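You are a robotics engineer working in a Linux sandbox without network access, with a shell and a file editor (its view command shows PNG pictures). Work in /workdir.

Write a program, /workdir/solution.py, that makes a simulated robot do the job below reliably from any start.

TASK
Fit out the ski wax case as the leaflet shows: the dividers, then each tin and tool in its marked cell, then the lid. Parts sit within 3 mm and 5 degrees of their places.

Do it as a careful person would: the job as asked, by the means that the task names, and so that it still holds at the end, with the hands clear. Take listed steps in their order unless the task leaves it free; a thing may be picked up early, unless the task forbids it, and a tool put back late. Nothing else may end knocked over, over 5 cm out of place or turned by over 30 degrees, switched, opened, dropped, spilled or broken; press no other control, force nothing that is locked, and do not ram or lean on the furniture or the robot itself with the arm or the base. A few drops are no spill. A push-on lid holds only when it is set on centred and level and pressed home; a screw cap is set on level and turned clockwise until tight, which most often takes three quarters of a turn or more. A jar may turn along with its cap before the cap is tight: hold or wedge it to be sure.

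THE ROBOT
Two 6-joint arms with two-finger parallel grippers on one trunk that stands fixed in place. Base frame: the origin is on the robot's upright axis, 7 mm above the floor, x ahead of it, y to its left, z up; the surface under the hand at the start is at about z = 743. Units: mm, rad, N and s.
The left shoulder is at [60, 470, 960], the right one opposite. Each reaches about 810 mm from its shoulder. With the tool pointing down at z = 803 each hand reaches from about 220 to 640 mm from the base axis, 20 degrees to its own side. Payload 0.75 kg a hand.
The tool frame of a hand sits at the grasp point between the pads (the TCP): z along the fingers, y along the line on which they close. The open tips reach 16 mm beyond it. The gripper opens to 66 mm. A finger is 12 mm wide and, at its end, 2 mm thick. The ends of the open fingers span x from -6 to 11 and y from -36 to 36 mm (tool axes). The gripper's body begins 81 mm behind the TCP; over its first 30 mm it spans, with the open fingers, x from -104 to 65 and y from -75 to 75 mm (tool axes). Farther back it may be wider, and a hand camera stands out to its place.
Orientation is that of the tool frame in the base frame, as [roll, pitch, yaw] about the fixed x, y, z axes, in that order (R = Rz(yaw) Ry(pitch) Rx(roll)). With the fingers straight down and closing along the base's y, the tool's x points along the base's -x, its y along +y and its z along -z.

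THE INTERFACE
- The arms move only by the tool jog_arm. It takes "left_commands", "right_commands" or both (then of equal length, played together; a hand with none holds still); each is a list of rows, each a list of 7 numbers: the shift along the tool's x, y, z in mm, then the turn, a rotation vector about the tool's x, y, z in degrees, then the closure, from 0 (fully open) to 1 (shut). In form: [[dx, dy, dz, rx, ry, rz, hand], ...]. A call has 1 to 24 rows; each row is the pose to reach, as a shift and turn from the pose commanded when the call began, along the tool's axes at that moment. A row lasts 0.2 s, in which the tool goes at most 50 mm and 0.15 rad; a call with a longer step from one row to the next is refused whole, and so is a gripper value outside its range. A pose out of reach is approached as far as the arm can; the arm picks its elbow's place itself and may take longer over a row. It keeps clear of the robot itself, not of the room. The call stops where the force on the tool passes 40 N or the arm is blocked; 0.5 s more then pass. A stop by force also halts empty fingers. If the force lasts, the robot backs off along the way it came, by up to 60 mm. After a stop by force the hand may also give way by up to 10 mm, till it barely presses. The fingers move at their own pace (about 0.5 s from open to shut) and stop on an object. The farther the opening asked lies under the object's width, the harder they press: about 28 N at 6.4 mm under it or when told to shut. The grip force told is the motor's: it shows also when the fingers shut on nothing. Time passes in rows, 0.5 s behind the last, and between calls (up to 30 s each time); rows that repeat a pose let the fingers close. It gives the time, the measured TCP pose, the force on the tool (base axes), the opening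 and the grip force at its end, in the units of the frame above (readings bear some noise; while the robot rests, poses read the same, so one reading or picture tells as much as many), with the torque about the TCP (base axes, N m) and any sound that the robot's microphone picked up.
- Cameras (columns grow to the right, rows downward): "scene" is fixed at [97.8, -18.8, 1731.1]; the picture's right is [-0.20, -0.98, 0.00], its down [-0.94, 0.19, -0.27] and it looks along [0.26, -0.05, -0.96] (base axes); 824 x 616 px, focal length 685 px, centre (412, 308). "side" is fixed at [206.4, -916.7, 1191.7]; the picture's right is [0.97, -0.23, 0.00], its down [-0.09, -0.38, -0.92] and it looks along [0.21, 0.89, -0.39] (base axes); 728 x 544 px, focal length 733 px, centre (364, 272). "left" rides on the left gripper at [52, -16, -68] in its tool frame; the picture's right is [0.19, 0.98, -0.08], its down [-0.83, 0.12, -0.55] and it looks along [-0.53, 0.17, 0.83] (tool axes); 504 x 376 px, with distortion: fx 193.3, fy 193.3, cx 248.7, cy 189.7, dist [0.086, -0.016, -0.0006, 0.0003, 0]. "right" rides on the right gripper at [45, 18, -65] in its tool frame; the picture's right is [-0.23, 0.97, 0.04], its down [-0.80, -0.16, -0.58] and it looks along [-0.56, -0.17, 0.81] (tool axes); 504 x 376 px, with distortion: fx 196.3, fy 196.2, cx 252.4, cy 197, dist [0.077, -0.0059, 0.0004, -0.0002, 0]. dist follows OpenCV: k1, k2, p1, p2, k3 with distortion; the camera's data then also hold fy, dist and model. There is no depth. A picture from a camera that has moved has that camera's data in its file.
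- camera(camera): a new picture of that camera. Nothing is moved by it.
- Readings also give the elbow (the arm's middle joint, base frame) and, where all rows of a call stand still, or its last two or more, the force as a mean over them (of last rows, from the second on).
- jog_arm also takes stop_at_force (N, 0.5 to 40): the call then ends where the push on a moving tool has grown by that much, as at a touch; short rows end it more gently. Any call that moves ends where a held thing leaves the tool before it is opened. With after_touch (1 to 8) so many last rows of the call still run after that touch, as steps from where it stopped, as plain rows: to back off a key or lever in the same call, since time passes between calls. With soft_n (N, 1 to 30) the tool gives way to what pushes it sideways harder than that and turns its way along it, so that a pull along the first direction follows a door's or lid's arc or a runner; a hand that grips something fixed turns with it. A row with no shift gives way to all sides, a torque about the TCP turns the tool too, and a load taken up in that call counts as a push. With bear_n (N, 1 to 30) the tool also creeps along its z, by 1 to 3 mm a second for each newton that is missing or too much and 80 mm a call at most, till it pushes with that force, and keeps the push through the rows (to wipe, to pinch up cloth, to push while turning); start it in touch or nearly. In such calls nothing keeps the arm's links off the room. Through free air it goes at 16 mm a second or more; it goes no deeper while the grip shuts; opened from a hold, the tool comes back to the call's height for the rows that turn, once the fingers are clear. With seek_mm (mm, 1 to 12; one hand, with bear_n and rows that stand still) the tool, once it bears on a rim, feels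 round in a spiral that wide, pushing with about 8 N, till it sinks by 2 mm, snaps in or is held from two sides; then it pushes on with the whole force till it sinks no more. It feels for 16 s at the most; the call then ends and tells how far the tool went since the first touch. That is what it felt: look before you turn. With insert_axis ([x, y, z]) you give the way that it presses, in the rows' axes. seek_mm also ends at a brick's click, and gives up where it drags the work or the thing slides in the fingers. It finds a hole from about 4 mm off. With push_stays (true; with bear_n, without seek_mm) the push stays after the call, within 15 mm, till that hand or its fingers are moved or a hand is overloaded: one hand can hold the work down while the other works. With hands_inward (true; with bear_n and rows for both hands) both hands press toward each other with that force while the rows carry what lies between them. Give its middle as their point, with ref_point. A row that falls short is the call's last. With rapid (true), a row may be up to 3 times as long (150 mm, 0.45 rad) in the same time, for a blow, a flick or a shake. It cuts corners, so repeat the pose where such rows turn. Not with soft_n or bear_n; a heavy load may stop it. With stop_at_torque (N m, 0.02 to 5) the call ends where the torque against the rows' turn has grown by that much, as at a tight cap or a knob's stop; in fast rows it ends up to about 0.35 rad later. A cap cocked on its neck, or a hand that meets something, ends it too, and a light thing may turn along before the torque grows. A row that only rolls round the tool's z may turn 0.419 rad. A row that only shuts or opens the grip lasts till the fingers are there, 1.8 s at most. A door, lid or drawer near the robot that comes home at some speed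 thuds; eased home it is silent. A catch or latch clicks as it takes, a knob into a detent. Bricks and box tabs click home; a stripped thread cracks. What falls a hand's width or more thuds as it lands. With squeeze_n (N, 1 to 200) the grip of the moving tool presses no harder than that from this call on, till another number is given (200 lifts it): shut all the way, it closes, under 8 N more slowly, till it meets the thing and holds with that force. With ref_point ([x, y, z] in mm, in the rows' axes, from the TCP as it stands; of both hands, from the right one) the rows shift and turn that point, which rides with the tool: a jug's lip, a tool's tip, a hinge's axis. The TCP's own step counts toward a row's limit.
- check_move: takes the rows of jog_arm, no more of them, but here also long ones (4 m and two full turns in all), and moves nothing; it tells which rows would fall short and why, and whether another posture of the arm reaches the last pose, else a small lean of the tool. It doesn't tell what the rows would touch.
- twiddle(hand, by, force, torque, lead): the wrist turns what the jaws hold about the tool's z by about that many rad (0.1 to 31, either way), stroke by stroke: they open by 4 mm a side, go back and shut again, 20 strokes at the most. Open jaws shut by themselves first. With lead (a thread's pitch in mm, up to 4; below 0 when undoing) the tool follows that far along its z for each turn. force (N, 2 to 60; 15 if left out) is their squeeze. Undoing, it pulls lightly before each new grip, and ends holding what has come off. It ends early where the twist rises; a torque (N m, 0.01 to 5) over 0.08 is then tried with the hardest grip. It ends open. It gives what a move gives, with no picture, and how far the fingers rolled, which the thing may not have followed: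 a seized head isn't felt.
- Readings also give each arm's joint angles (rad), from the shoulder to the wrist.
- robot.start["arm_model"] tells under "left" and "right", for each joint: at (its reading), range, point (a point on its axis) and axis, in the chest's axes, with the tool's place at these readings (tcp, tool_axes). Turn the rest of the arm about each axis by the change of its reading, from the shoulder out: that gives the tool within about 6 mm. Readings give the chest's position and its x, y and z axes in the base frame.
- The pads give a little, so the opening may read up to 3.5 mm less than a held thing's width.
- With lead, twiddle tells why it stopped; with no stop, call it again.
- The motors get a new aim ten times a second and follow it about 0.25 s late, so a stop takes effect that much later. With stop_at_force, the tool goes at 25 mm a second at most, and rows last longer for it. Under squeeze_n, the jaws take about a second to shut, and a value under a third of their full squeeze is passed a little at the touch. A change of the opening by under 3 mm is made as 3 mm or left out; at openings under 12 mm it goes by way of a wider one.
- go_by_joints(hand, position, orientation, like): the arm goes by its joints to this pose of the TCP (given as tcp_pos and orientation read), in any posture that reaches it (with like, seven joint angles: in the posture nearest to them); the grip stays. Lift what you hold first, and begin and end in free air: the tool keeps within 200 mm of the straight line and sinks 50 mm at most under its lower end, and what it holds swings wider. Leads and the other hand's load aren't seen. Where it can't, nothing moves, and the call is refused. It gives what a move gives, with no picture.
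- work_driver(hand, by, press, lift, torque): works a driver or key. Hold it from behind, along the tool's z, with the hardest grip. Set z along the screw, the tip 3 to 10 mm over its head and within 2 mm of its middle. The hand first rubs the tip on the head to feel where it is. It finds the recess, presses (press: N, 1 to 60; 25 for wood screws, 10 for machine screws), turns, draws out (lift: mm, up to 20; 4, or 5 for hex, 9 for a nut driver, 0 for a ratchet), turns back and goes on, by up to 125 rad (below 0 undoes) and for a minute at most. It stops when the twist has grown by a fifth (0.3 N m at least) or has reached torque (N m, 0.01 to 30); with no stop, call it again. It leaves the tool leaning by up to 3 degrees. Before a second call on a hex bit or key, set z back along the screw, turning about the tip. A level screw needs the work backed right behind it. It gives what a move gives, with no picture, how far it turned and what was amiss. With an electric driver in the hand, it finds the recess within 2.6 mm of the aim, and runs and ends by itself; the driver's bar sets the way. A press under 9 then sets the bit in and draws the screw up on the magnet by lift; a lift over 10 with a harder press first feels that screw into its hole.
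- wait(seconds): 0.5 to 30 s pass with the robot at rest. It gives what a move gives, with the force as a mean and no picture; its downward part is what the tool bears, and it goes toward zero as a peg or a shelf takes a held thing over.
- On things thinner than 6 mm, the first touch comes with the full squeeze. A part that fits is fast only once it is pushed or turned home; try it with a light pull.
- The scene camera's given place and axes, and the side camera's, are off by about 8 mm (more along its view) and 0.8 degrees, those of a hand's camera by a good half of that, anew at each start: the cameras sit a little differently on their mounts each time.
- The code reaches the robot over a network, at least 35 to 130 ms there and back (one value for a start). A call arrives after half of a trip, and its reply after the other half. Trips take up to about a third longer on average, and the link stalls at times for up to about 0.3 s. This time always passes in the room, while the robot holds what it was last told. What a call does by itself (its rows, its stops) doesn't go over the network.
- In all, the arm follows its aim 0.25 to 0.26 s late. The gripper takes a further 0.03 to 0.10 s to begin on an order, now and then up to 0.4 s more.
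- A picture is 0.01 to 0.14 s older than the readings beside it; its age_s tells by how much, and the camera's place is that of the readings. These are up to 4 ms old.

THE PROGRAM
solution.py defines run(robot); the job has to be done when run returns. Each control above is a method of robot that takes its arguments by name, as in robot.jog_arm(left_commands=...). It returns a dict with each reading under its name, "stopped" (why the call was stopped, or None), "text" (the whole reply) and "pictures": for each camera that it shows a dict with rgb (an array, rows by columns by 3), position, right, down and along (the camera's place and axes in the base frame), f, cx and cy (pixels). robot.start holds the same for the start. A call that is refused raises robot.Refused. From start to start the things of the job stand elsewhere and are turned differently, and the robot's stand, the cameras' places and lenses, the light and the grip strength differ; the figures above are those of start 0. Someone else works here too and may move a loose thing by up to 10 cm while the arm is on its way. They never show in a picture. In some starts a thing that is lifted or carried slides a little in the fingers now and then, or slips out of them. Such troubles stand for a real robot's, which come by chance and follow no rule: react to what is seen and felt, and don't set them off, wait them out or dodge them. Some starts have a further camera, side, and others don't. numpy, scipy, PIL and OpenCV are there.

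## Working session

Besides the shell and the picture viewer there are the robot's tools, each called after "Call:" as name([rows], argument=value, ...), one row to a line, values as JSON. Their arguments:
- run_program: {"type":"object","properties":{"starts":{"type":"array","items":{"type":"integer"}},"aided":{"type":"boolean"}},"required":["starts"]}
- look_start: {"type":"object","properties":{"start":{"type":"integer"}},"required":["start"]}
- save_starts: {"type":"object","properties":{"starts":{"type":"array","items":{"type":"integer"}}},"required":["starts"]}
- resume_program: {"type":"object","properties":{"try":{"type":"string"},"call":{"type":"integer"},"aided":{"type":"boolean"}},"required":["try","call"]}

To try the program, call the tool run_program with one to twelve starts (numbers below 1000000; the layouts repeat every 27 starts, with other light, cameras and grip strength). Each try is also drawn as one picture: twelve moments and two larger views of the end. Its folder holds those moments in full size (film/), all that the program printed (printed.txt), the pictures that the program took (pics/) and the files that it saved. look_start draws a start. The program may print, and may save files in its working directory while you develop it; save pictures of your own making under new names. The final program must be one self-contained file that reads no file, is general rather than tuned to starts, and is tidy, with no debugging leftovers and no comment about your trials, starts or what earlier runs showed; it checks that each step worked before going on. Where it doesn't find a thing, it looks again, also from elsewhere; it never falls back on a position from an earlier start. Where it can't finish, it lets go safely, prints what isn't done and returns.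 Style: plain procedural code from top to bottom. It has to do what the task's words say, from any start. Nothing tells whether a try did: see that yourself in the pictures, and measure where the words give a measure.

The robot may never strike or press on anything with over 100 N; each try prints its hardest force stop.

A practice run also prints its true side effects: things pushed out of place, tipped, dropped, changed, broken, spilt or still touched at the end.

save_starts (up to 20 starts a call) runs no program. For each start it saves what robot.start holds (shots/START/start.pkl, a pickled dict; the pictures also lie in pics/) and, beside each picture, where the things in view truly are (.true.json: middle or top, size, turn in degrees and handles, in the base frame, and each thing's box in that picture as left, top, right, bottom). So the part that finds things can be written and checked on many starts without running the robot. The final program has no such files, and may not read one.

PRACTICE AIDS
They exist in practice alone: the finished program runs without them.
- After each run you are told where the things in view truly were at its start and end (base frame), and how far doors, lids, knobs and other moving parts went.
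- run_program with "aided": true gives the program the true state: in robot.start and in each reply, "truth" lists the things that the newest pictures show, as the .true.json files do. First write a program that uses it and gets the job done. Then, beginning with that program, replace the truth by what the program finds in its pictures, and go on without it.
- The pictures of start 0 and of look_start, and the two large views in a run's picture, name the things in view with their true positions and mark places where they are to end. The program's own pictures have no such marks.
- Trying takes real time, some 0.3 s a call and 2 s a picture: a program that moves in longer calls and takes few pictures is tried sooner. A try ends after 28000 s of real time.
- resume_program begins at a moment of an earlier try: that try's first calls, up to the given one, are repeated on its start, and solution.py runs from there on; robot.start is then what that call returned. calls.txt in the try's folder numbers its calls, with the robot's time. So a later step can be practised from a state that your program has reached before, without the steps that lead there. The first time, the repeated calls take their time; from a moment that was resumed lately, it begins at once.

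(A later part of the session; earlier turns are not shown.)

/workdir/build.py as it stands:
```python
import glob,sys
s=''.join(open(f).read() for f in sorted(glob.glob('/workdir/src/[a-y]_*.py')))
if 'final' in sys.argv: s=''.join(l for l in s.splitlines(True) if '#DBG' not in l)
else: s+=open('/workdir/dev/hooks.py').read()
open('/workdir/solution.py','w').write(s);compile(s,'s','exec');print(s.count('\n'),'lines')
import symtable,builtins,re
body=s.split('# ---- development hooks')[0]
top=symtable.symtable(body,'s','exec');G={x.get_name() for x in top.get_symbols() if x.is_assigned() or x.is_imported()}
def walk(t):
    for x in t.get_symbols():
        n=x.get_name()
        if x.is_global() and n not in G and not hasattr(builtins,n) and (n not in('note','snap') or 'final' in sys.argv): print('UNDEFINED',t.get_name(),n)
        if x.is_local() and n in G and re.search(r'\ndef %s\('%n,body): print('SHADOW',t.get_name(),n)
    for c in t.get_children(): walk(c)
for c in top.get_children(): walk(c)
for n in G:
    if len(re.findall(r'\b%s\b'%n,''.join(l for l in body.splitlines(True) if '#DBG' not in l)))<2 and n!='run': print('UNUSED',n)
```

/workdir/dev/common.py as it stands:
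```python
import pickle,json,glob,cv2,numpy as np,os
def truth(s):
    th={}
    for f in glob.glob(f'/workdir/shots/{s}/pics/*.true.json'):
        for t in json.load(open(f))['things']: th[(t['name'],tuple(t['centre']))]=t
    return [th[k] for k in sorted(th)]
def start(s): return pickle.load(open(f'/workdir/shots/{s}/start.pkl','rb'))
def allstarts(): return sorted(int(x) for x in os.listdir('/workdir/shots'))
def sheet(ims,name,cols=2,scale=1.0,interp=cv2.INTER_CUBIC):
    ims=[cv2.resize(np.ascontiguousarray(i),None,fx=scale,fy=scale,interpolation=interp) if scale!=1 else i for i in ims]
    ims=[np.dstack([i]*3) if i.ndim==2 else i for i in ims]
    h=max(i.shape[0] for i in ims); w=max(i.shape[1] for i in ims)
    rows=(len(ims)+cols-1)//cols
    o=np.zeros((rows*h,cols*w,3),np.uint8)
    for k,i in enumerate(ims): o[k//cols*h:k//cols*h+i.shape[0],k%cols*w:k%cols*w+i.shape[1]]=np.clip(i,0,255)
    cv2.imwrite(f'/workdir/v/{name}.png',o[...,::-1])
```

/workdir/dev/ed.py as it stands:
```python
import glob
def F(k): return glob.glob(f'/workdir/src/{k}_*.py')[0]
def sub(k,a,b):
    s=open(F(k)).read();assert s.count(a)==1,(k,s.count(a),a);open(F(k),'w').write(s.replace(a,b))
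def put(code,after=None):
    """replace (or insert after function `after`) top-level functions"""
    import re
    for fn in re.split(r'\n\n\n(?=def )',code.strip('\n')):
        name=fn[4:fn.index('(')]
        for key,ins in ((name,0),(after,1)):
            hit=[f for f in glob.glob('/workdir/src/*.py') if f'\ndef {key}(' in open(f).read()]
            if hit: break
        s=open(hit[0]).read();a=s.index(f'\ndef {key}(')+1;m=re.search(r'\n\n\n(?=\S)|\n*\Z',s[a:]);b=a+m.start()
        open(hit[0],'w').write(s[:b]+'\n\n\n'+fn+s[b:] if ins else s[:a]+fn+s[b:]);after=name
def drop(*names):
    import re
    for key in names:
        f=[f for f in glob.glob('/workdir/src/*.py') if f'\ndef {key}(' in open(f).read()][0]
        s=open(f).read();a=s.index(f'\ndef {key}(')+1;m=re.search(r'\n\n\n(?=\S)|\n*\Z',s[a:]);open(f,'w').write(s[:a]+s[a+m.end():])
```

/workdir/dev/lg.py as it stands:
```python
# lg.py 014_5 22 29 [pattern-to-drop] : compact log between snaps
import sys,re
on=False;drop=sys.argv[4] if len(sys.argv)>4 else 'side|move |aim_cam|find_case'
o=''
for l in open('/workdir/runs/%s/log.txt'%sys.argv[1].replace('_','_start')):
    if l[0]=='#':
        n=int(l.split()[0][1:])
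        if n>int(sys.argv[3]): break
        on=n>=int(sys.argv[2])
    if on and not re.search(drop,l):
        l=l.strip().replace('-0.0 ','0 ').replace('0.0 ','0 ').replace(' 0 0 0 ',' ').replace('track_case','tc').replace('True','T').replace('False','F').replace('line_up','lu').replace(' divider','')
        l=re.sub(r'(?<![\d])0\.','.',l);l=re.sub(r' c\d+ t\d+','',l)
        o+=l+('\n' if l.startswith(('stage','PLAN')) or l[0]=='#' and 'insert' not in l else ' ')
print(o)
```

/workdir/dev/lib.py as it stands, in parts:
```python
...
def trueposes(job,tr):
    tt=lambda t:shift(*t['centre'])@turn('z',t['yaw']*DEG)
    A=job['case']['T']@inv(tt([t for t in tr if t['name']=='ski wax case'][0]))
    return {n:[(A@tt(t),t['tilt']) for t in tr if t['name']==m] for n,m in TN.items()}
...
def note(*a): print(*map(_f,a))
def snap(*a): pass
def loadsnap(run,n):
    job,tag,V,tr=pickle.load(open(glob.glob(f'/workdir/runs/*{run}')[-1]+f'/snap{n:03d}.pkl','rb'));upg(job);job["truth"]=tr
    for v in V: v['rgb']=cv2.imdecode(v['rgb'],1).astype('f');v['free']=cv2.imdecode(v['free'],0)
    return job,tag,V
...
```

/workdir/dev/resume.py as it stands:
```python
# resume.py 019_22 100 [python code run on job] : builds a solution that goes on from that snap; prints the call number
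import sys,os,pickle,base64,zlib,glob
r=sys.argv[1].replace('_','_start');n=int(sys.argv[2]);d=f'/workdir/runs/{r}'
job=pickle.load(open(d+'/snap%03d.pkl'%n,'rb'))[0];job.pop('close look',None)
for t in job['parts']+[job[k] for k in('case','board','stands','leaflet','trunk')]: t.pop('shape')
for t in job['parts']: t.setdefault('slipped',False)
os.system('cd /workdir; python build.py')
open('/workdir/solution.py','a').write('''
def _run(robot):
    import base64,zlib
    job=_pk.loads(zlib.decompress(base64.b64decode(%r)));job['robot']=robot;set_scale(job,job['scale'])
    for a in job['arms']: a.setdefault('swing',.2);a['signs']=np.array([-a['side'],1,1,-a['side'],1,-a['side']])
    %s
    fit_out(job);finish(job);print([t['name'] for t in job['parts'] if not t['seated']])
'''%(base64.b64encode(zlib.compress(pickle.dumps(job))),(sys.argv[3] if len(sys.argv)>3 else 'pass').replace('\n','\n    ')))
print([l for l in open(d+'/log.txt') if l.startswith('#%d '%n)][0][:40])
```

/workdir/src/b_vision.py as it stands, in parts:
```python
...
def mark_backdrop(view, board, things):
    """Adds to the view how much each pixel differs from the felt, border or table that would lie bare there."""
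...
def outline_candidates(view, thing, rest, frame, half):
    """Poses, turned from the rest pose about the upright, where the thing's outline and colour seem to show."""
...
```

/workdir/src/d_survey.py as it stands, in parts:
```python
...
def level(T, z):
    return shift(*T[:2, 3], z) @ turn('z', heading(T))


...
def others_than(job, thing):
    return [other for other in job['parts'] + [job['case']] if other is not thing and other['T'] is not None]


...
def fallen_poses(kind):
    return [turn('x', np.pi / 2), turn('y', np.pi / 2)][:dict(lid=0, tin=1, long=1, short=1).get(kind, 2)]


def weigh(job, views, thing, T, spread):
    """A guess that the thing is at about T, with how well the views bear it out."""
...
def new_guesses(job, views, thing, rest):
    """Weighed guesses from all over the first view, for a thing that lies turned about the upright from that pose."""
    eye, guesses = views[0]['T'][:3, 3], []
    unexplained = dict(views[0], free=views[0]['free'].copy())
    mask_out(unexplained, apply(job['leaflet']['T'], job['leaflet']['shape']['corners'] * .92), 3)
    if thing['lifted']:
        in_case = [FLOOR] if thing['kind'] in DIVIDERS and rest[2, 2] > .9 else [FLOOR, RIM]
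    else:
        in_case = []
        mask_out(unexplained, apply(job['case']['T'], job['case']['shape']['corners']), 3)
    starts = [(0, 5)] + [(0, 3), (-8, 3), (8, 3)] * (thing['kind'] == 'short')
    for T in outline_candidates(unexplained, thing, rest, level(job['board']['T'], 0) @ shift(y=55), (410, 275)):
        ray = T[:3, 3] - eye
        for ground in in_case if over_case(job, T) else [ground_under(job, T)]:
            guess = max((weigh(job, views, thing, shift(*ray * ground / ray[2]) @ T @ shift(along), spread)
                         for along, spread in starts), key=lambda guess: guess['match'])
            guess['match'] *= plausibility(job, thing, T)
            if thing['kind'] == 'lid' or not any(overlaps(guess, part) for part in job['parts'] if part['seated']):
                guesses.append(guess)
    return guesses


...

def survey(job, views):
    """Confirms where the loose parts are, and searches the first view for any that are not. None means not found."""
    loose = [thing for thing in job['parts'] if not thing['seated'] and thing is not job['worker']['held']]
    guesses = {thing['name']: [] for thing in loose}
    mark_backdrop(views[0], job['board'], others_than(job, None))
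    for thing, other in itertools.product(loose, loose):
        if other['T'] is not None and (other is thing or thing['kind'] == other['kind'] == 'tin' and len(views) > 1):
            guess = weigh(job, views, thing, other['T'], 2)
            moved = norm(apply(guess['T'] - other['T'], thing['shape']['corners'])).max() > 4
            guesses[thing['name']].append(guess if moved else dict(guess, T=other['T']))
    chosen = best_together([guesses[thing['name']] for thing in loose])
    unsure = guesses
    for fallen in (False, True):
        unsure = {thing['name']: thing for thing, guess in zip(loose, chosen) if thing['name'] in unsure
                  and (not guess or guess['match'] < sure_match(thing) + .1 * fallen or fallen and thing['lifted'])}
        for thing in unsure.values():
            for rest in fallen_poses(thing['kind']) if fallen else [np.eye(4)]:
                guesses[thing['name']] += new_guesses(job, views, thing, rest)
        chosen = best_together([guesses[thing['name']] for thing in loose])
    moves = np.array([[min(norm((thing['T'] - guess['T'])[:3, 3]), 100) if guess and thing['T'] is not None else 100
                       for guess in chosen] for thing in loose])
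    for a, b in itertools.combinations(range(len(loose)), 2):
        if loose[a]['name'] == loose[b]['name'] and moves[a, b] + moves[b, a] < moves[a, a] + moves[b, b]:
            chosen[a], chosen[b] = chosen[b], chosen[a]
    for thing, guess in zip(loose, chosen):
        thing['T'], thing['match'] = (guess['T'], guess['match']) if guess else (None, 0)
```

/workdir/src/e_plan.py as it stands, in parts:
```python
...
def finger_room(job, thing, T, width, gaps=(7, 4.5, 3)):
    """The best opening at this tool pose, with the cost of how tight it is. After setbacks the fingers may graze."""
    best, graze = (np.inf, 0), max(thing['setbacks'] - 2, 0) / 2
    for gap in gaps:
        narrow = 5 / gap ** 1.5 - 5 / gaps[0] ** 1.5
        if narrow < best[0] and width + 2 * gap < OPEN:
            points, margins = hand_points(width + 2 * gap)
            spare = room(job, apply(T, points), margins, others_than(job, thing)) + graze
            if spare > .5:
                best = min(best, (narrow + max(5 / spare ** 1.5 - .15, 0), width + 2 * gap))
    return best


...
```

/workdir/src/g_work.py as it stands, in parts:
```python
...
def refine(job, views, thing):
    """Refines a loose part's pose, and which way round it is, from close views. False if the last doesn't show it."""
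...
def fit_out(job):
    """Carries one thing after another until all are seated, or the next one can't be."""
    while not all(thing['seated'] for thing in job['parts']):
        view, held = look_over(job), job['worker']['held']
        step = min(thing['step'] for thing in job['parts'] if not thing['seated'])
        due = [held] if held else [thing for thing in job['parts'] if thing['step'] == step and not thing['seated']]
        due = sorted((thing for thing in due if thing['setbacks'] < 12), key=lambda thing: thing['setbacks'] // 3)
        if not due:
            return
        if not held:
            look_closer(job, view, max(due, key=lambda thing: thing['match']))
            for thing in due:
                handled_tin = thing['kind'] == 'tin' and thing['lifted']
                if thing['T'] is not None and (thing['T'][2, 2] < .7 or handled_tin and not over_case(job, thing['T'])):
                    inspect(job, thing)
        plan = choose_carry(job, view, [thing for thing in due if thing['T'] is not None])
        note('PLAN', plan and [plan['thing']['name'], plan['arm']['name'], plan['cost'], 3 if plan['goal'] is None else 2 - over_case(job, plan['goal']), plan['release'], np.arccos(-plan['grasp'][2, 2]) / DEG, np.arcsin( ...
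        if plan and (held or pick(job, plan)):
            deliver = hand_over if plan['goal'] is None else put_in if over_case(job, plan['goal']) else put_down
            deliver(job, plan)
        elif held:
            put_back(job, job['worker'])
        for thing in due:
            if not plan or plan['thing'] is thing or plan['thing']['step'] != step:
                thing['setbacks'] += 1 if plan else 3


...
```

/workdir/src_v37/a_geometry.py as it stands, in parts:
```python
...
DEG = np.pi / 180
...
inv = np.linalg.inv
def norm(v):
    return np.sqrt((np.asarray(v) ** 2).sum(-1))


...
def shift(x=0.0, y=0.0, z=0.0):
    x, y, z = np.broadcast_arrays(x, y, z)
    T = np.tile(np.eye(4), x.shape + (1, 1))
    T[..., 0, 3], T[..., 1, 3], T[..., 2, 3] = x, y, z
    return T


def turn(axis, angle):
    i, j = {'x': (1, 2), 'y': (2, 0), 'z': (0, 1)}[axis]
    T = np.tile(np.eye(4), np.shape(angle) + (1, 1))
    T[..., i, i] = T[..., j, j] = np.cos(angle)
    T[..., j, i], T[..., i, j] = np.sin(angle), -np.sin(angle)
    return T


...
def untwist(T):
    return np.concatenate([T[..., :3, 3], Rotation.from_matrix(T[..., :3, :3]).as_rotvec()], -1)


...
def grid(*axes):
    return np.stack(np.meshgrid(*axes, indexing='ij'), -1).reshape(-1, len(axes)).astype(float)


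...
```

View /workdir/v/a.png

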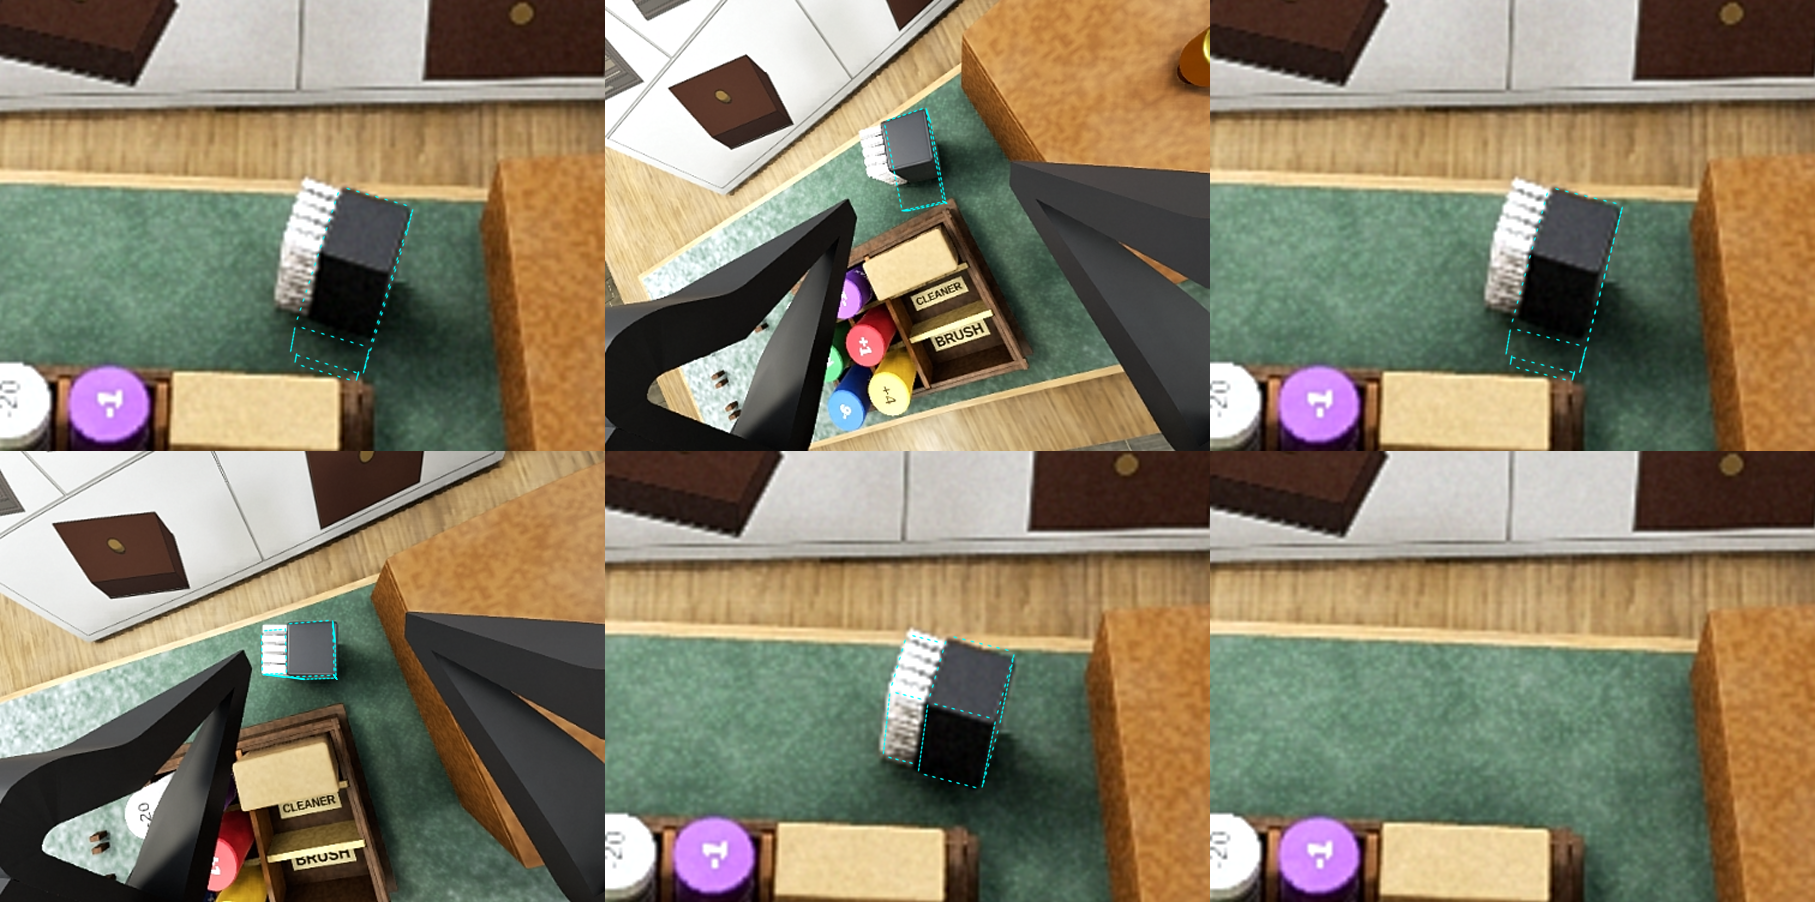

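```bash
cd /workdir/dev; cat > e86.py <<'E'
from ed import *
sub('d',"""    starts = [(0, 5)] + [(0, 3), (-8, 3), (8, 3)] * (thing['kind'] == 'short')
""","""    starts = [(shift(), 5)] + [(shift(along), 3) for along in (0, -8, 8) if thing['kind'] == 'short']
    if thing['kind'] in ('brush', 'flask') and rest[2, 2] < .9:
        starts = [(inv(rest) @ turn('z', angle) @ rest @ shift(z=z), 5) for angle, z in grid([0, np.pi], [0, -9, 9])]
""")
sub('d',"""shift(*ray * ground / ray[2]) @ T @ shift(along), spread)
                         for along, spread in starts)""","""shift(*ray * ground / ray[2]) @ T @ offset, spread)
                         for offset, spread in starts)""")
sub('f',"""            survey(job, views)
            snap(job, 'closer'""","""            if thing['slipped'] and thing['T'] is not None and len(views) == 2:
                refine(job, views[::-1], thing)
            survey(job, views)
            snap(job, 'closer'""")
sub('e',"max(thing['setbacks'] - 2, 0) / 2","np.clip(thing['setbacks'] / 2 - 1, 0, 3.5)")
sub('g',"thing['setbacks'] < 12","thing['setbacks'] < 20")
E
python e86.py; cat > t87.py <<'E'
import lib
from lib import *
ims=[]
import re
for d in sorted(glob.glob('/workdir/runs/0[2-9]*_start*')):
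    try: L=open(d+'/log.txt').read()
    except Exception: continue
    for m in re.finditer(r'LOST (\w+ ?\w*) \[.*?\n#(\d+) c\d+ t\d+ survey',L,re.S):
        job,tag,V=loadsnap(d.split('/')[-1],int(m[2]))
        th=[p for p in job['parts'] if p['name']==m[1].strip() and not p['seated']]
        if not th or th[0]['kind']=='tin': continue
        th=th[0];old=th['match'];th['T']=None;t=time.time();survey(job,V[:1])
        P=trueposes(job,job['truth'])[th['name']] if job['truth'] and any(t['name']=='ski wax case' for t in job['truth']) else []
        note(d.split('/')[-1],m[2],th['name'],old,th['match'],'tilt',th['T'] is not None and np.arccos(th['T'][2,2])/DEG,[(tilt,th['T'] is not None and (T-th['T'])[:3,3]) for T,tilt in P],time.time()-t)
E
timeout 570 python t87.py
```

```text
022_start52 133 brush 0.73 0.73 tilt 0.08 () 8.52
027_start66 102 brush 0.36 0.35 tilt 0.42 () 7.79
030_start102 110 cork 0.79 0.79 tilt 0.36 () 3.75
030_start104 107 brush 0.50 0.50 tilt 89.41 () 7.85
034_start124 101 brush 0.33 0.33 tilt 0.33 () 6.83
```

```bash
cd /workdir/dev; cat > t88.py <<'E'
import lib
from lib import *
j2,_,_=loadsnap('034_start124',134);Tt=j2['parts'][11]['T'];print(Tt)
job,tag,V=loadsnap('034_start124',101);th=job['parts'][11]
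mark_backdrop(V[0], job['board'], others_than(job, None))
print(weigh(job,V,th,Tt,2)['match'])
for rest in fallen_poses('brush'):
    for T in outline_candidates(V[0], th, rest, level(job['board']['T'], 0) @ shift(y=55), (410, 275)):
        if norm((T-Tt)[:3,3])<70: note(rest[2,:3],(T-Tt)[:3,3],untwist(inv(Tt)@T)[3:]/DEG)
    note([(g['match'],(g['T']-Tt)[:3,3]) for g in new_guesses(job,V,th,rest) if norm((g['T']-Tt)[:3,3])<70])
job,tag,V2=loadsnap('034_start124',102);th=job['parts'][11];th['slipped']=True
refine(job,[V[0],V2[0]],th);note((th['T']-Tt)[:3,3],th['T'][2,:3]);survey(job,[V2[0],V[0]]);print(th['match'])
E
timeout 570 python t88.py
```

```text
[[  0.005  -1.      0.027 583.473]
 [  0.017  -0.027  -0.999   0.092]
 [  1.      0.006   0.017  34.911]
 [  0.      0.      0.      1.   ]]
0.6697784132475311
[0.0 1.0 0.0] [-0.8 1.9 -18.3] [-0.1 -1.7 -89.7]
((0.30 [3.9 2.1 -18.3]))
[-1.0 0.0 0.0] [-8.4 -8.5 -0.3] [0.7 128.5 -124.7]
((0.23 [6.0 -7.6 -0.3]))
  refine brush 50 0.56 1.00 1.00 [7.9 7.9 10.1] -1.73
[1.0 1.0 -1.8] [1.0 0.0 -0.0]
0.6017797008979895
```

```bash
cd /workdir/dev; cat > e87.py <<'E'
from ed import *
sub('d',"[(inv(rest) @ turn('z', angle) @ rest @ shift(z=z), 5) for angle, z in grid([0, np.pi], [0, -9, 9])]","[(inv(rest) @ turn('z', k * np.pi / 2) @ rest @ shift(z=z), 5) for k, z in grid(range(4), [0, -9])]")
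E
python e87.py; timeout 500 python t87.py; python resume.py 034_124 101 "job['parts'][11]['slipped']=True"
```

```text
022_start52 133 brush 0.73 0.73 tilt 0.08 () 10.45
027_start66 102 brush 0.36 0.35 tilt 0.42 () 9.17
030_start102 110 cork 0.79 0.79 tilt 0.36 () 3.76
030_start104 107 brush 0.50 0.50 tilt 89.41 () 9.35
034_start124 101 brush 0.33 0.51 tilt 90.15 () 8.72
1897 lines
#101 c593 t969 survey (0.33 0.63 0.69)
```

Call:
resume_program(try="034_start124", call=593, aided=true)

```text
start 124: the program ran to its end; ended at 1305 s after 202 calls; force stops 0; side effects: none; picture: runs/035_start124/film.png
truly, at the start (base frame, mm): long divider middle [339.0, 246.0, 776.0], turned 103.0 degrees; short divider middle [413.0, 276.0, 776.0], turned 96.0 degrees; long divider middle [379.0, 256.0, 776.0], turned 103.0 degrees; short divider middle [460.0, 275.0, 776.0], turned 103.0 degrees; white wax tin middle [608.0, 376.0, 781.0], turned 44.0 degrees; green wax tin middle [482.0, 340.0, 789.0], turned -80.0 degrees; blue wax tin middle [513.0, 283.0, 789.0], turned -63.0 degrees; purple wax tin middle [581.0, 248.0, 789.0], turned 50.0 degrees; red wax tin middle [520.0, 224.0, 789.0], turned -137.0 degrees; yellow wax tin middle [541.0, 349.0, 789.0], turned -65.0 degrees; waxing cork middle [588.0, 133.0, 787.0], turned -77.0 degrees; black ski brush middle [611.0, 34.0, 787.0], turned -77.0 degrees; orange cleaner flask middle [460.0, -245.0, 789.0], turned -167.0 degrees; wax case lid middle [586.0, -147.0, 804.0], turned -161.0 degrees; ski wax case middle [464.0, 52.0, 778.0], turned -77.0 degrees; green project board middle [496.0, 60.0, 764.0], turned -77.0 degrees
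truly, at the end (base frame, mm): long divider middle [439.0, 47.0, 781.0], turned -77.0 degrees; short divider middle [460.0, 49.0, 781.0], turned -167.0 degrees; long divider middle [480.0, 56.0, 781.0], turned -77.0 degrees; short divider middle [450.0, 89.0, 781.0], turned -167.0 degrees; white wax tin middle [485.0, 120.0, 794.0], turned 11.0 degrees; green wax tin middle [445.0, 109.0, 794.0], turned -62.0 degrees; blue wax tin middle [405.0, 99.0, 794.0], turned -30.0 degrees; purple wax tin middle [495.0, 80.0, 794.0], turned 10.0 degrees; red wax tin middle [455.0, 69.0, 794.0], turned -180.0 degrees; yellow wax tin middle [417.0, 59.0, 794.0], turned -170.0 degrees; waxing cork middle [510.0, 21.0, 792.0], turned -77.0 degrees; black ski brush middle [428.0, 1.0, 792.0], turned -77.0 degrees; orange cleaner flask middle [470.0, 11.0, 795.0], turned 104.0 degrees; wax case lid middle [460.0, 51.0, 810.0], turned -76.0 degrees
[]
```

```bash
cd /workdir/dev; python sm.py 035; python score.py 035; grep calibrated ../runs/034_start*/log.txt; python lg.py 034_124 0 12 'move|side|track|aim_c|closer' | cut -c1-250 | head -30
```

```text
124:  bru*(17){1,0,-6°} bru{10,3,10°} fla lid~~ | 1305s 17min
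124 case moves: 1 | | lon1.0 lon0.4 sho1.3 sho0.9 whi2.6 gre1.6 blu1.3 pur2.5 red1.0 yel1.7 cor1.2 bru0.8 fla0.9 lid0.0
../runs/034_start120/log.txt:calibrated 1.00 19 [1.7 2.0 2.3] (0.20 0.20) 0.66
../runs/034_start121/log.txt:calibrated 0.98 20 [1.4 2.1 2.7] (0.20 0.20) 0.71
../runs/034_start122/log.txt:calibrated 0.98 20 [1.2 1.7 2.5] (0.20 0.20) 0.65
../runs/034_start123/log.txt:calibrated 0.99 20 [2.1 2.6 22.4] (0.20 0.20) 0.75
../runs/034_start124/log.txt:calibrated 0.92 18 [2.3 13.8 25.6] (0.20 0.20) 0.53
../runs/034_start124/log.txt:calibrated 0.92 20 [2.2 2.7 4.0] (0.20 0.20) 0.52
../runs/034_start125/log.txt:calibrated 0.95 20 [1.3 1.7 2.6] (0.20 0.20) 0.66
../runs/034_start126/log.txt:calibrated 0.96 20 [1.4 1.9 2.3] (0.20 0.20) 0.77
../runs/034_start127/log.txt:calibrated 0.98 18 [1.4 1.9 2.6] (0.20 0.20) 0.51
../runs/034_start128/log.txt:calibrated 0.99 20 [2.0 2.9 3.6] (0.20 0.20) 0.75
../runs/034_start129/log.txt:calibrated 0.94 20 [1.7 2.6 3.1] (0.20 0.20) 0.73
../runs/034_start130/log.txt:calibrated 0.94 20 [1.7 2.2 4.1] (0.20 0.20) 0.68
../runs/034_start131/log.txt:calibrated 0.94 20 [2.9 3.6 4.4] (0.20 0.20) 0.68
#1 survey (.62 .61 .67 .55 .58 .61 .79 .90 .85 .82 .35 .78 .65 .70)
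PLAN (long left .39 1 14.61 8.00 .00 [-12.0 0 3.5])
refine long 2 .99 .98 .92 [.1 .9 -1.4] -1.80 refine long 2 .89 .98 .97 [-.1 1.0 -1.2] -1.47 #2 pick long T
find_case .83 [0 0 .0] #3 survey (.81 .79 .66 .55 .57 .63 .79 .90 .85 .84 .43 .76 .64 .68)
PLAN (long left 1.20 1 14.61 8.00 .00 [-12.0 0 3.5])
refine long 2 .84 .98 .95 [-.7 .2 .1] -1.69 refine long 2 .76 .96 .99 [-.3 .5 -.2] -1.65 #4 pick long T
refine long 2 .84 1.00 .95 [-.2 0 .3] -1.55 #5 last look T
gripped 3.90 4.61 [.9 1.0 -.2 0 0 .0] held (.82 .81 .77) [.4 -.1 1.2 0 1.5 .2] 3.90 #6 insert long stage 75 0 54.46 [-.9 -.7 51.7 -.1 1.9 -.1] [-5.4 6.3 -1.3]
held (.78 .77 .72) [0 .1 -.1] 3.90 #7 insert long stage 34.96 0 33.39 [-1.2 -.2 33.2 -.1 .1 -.1] [1.3 -2.4 2.4]
lu [-.5 -.5 25.3 .1 -.1 -.1] [.1 2.7 -7.7 .6 6.4 -3.0] lu [-.9 -.2 25.0 .1 .3 -.3] [.9 -1.6 .6 -4.5 -3.7 -1.9] lu [0 .2 25.4 0 .2 .2] [.4 -3.2 4.4 -2.6 -3.9 4.7] lu [-.2 .2 25.7 .2 -.1 .0] [.4 2.3 -5.5 -2.4 6.5 1.4] held (.80 .77 .73) [-.6 .2 -.1 -.1
lu [-.9 .3 24.7 -.1 .2 .1] [-1.4 -2.5 .7 .2 -2.0 -.2] lu [-.2 -.4 25.6 0 .4 .0] [2.1 -3.8 6.7 -4.9 -8.6 4.5] lu [-.4 .4 26.1 .2 -.1 -.1] [-.3 3.2 -6.1 -1.8 6.1 -1.0] lu [-.3 -.1 25.3 .1 .1 -.1] [.8 -.3 -1.5 -2.9 1.1 .0] held (.62 .82 .76) [.7 -.1 .3 
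lu [-.9 .3 25.0 -.1 .2 -.0] [-1.1 -1.3 -.5 -.6 -1.4 -.9] lu [.2 .2 25.9 .2 -.1 -.0] [.5 1.1 -2.6 -1.6 4.3 .6] held (.62 .73 .68) [.2 .1 .4 0 -3.9 .1] 3.90 #10 insert long stage 16.96 2 20.94 [0 .5 15.3 -.1 -3.9 -.0] [4.2 -3.9 -.3]
held (.79 .77 .75) [.1 -.1 -.2 0 .3 .0] 3.90 #11 insert long stage 13.94 2 14.03 [-.5 -.2 13.3 .1 .5 -.0] [4.3 -4.4 .1]
held (.86 .84 .81) [.2 -.1 -.3 0 .1 -.1] 3.90 #12 insert long stage 5.03 0 4.56 [-1.0 -.2 4.1 -.2 .3 .0] [.1 .8 2.2]
held (.73 .71 .65) [.5 -.2 1.4 0 .4 .1] 3.40 
```

```bash
cd /workdir; python build.py; rm -rf src_v38; cp -r src src_v38; df -h . | tail -1
```

```text
1897 lines
/dev/vda        252G   33G   49G  41% /
```

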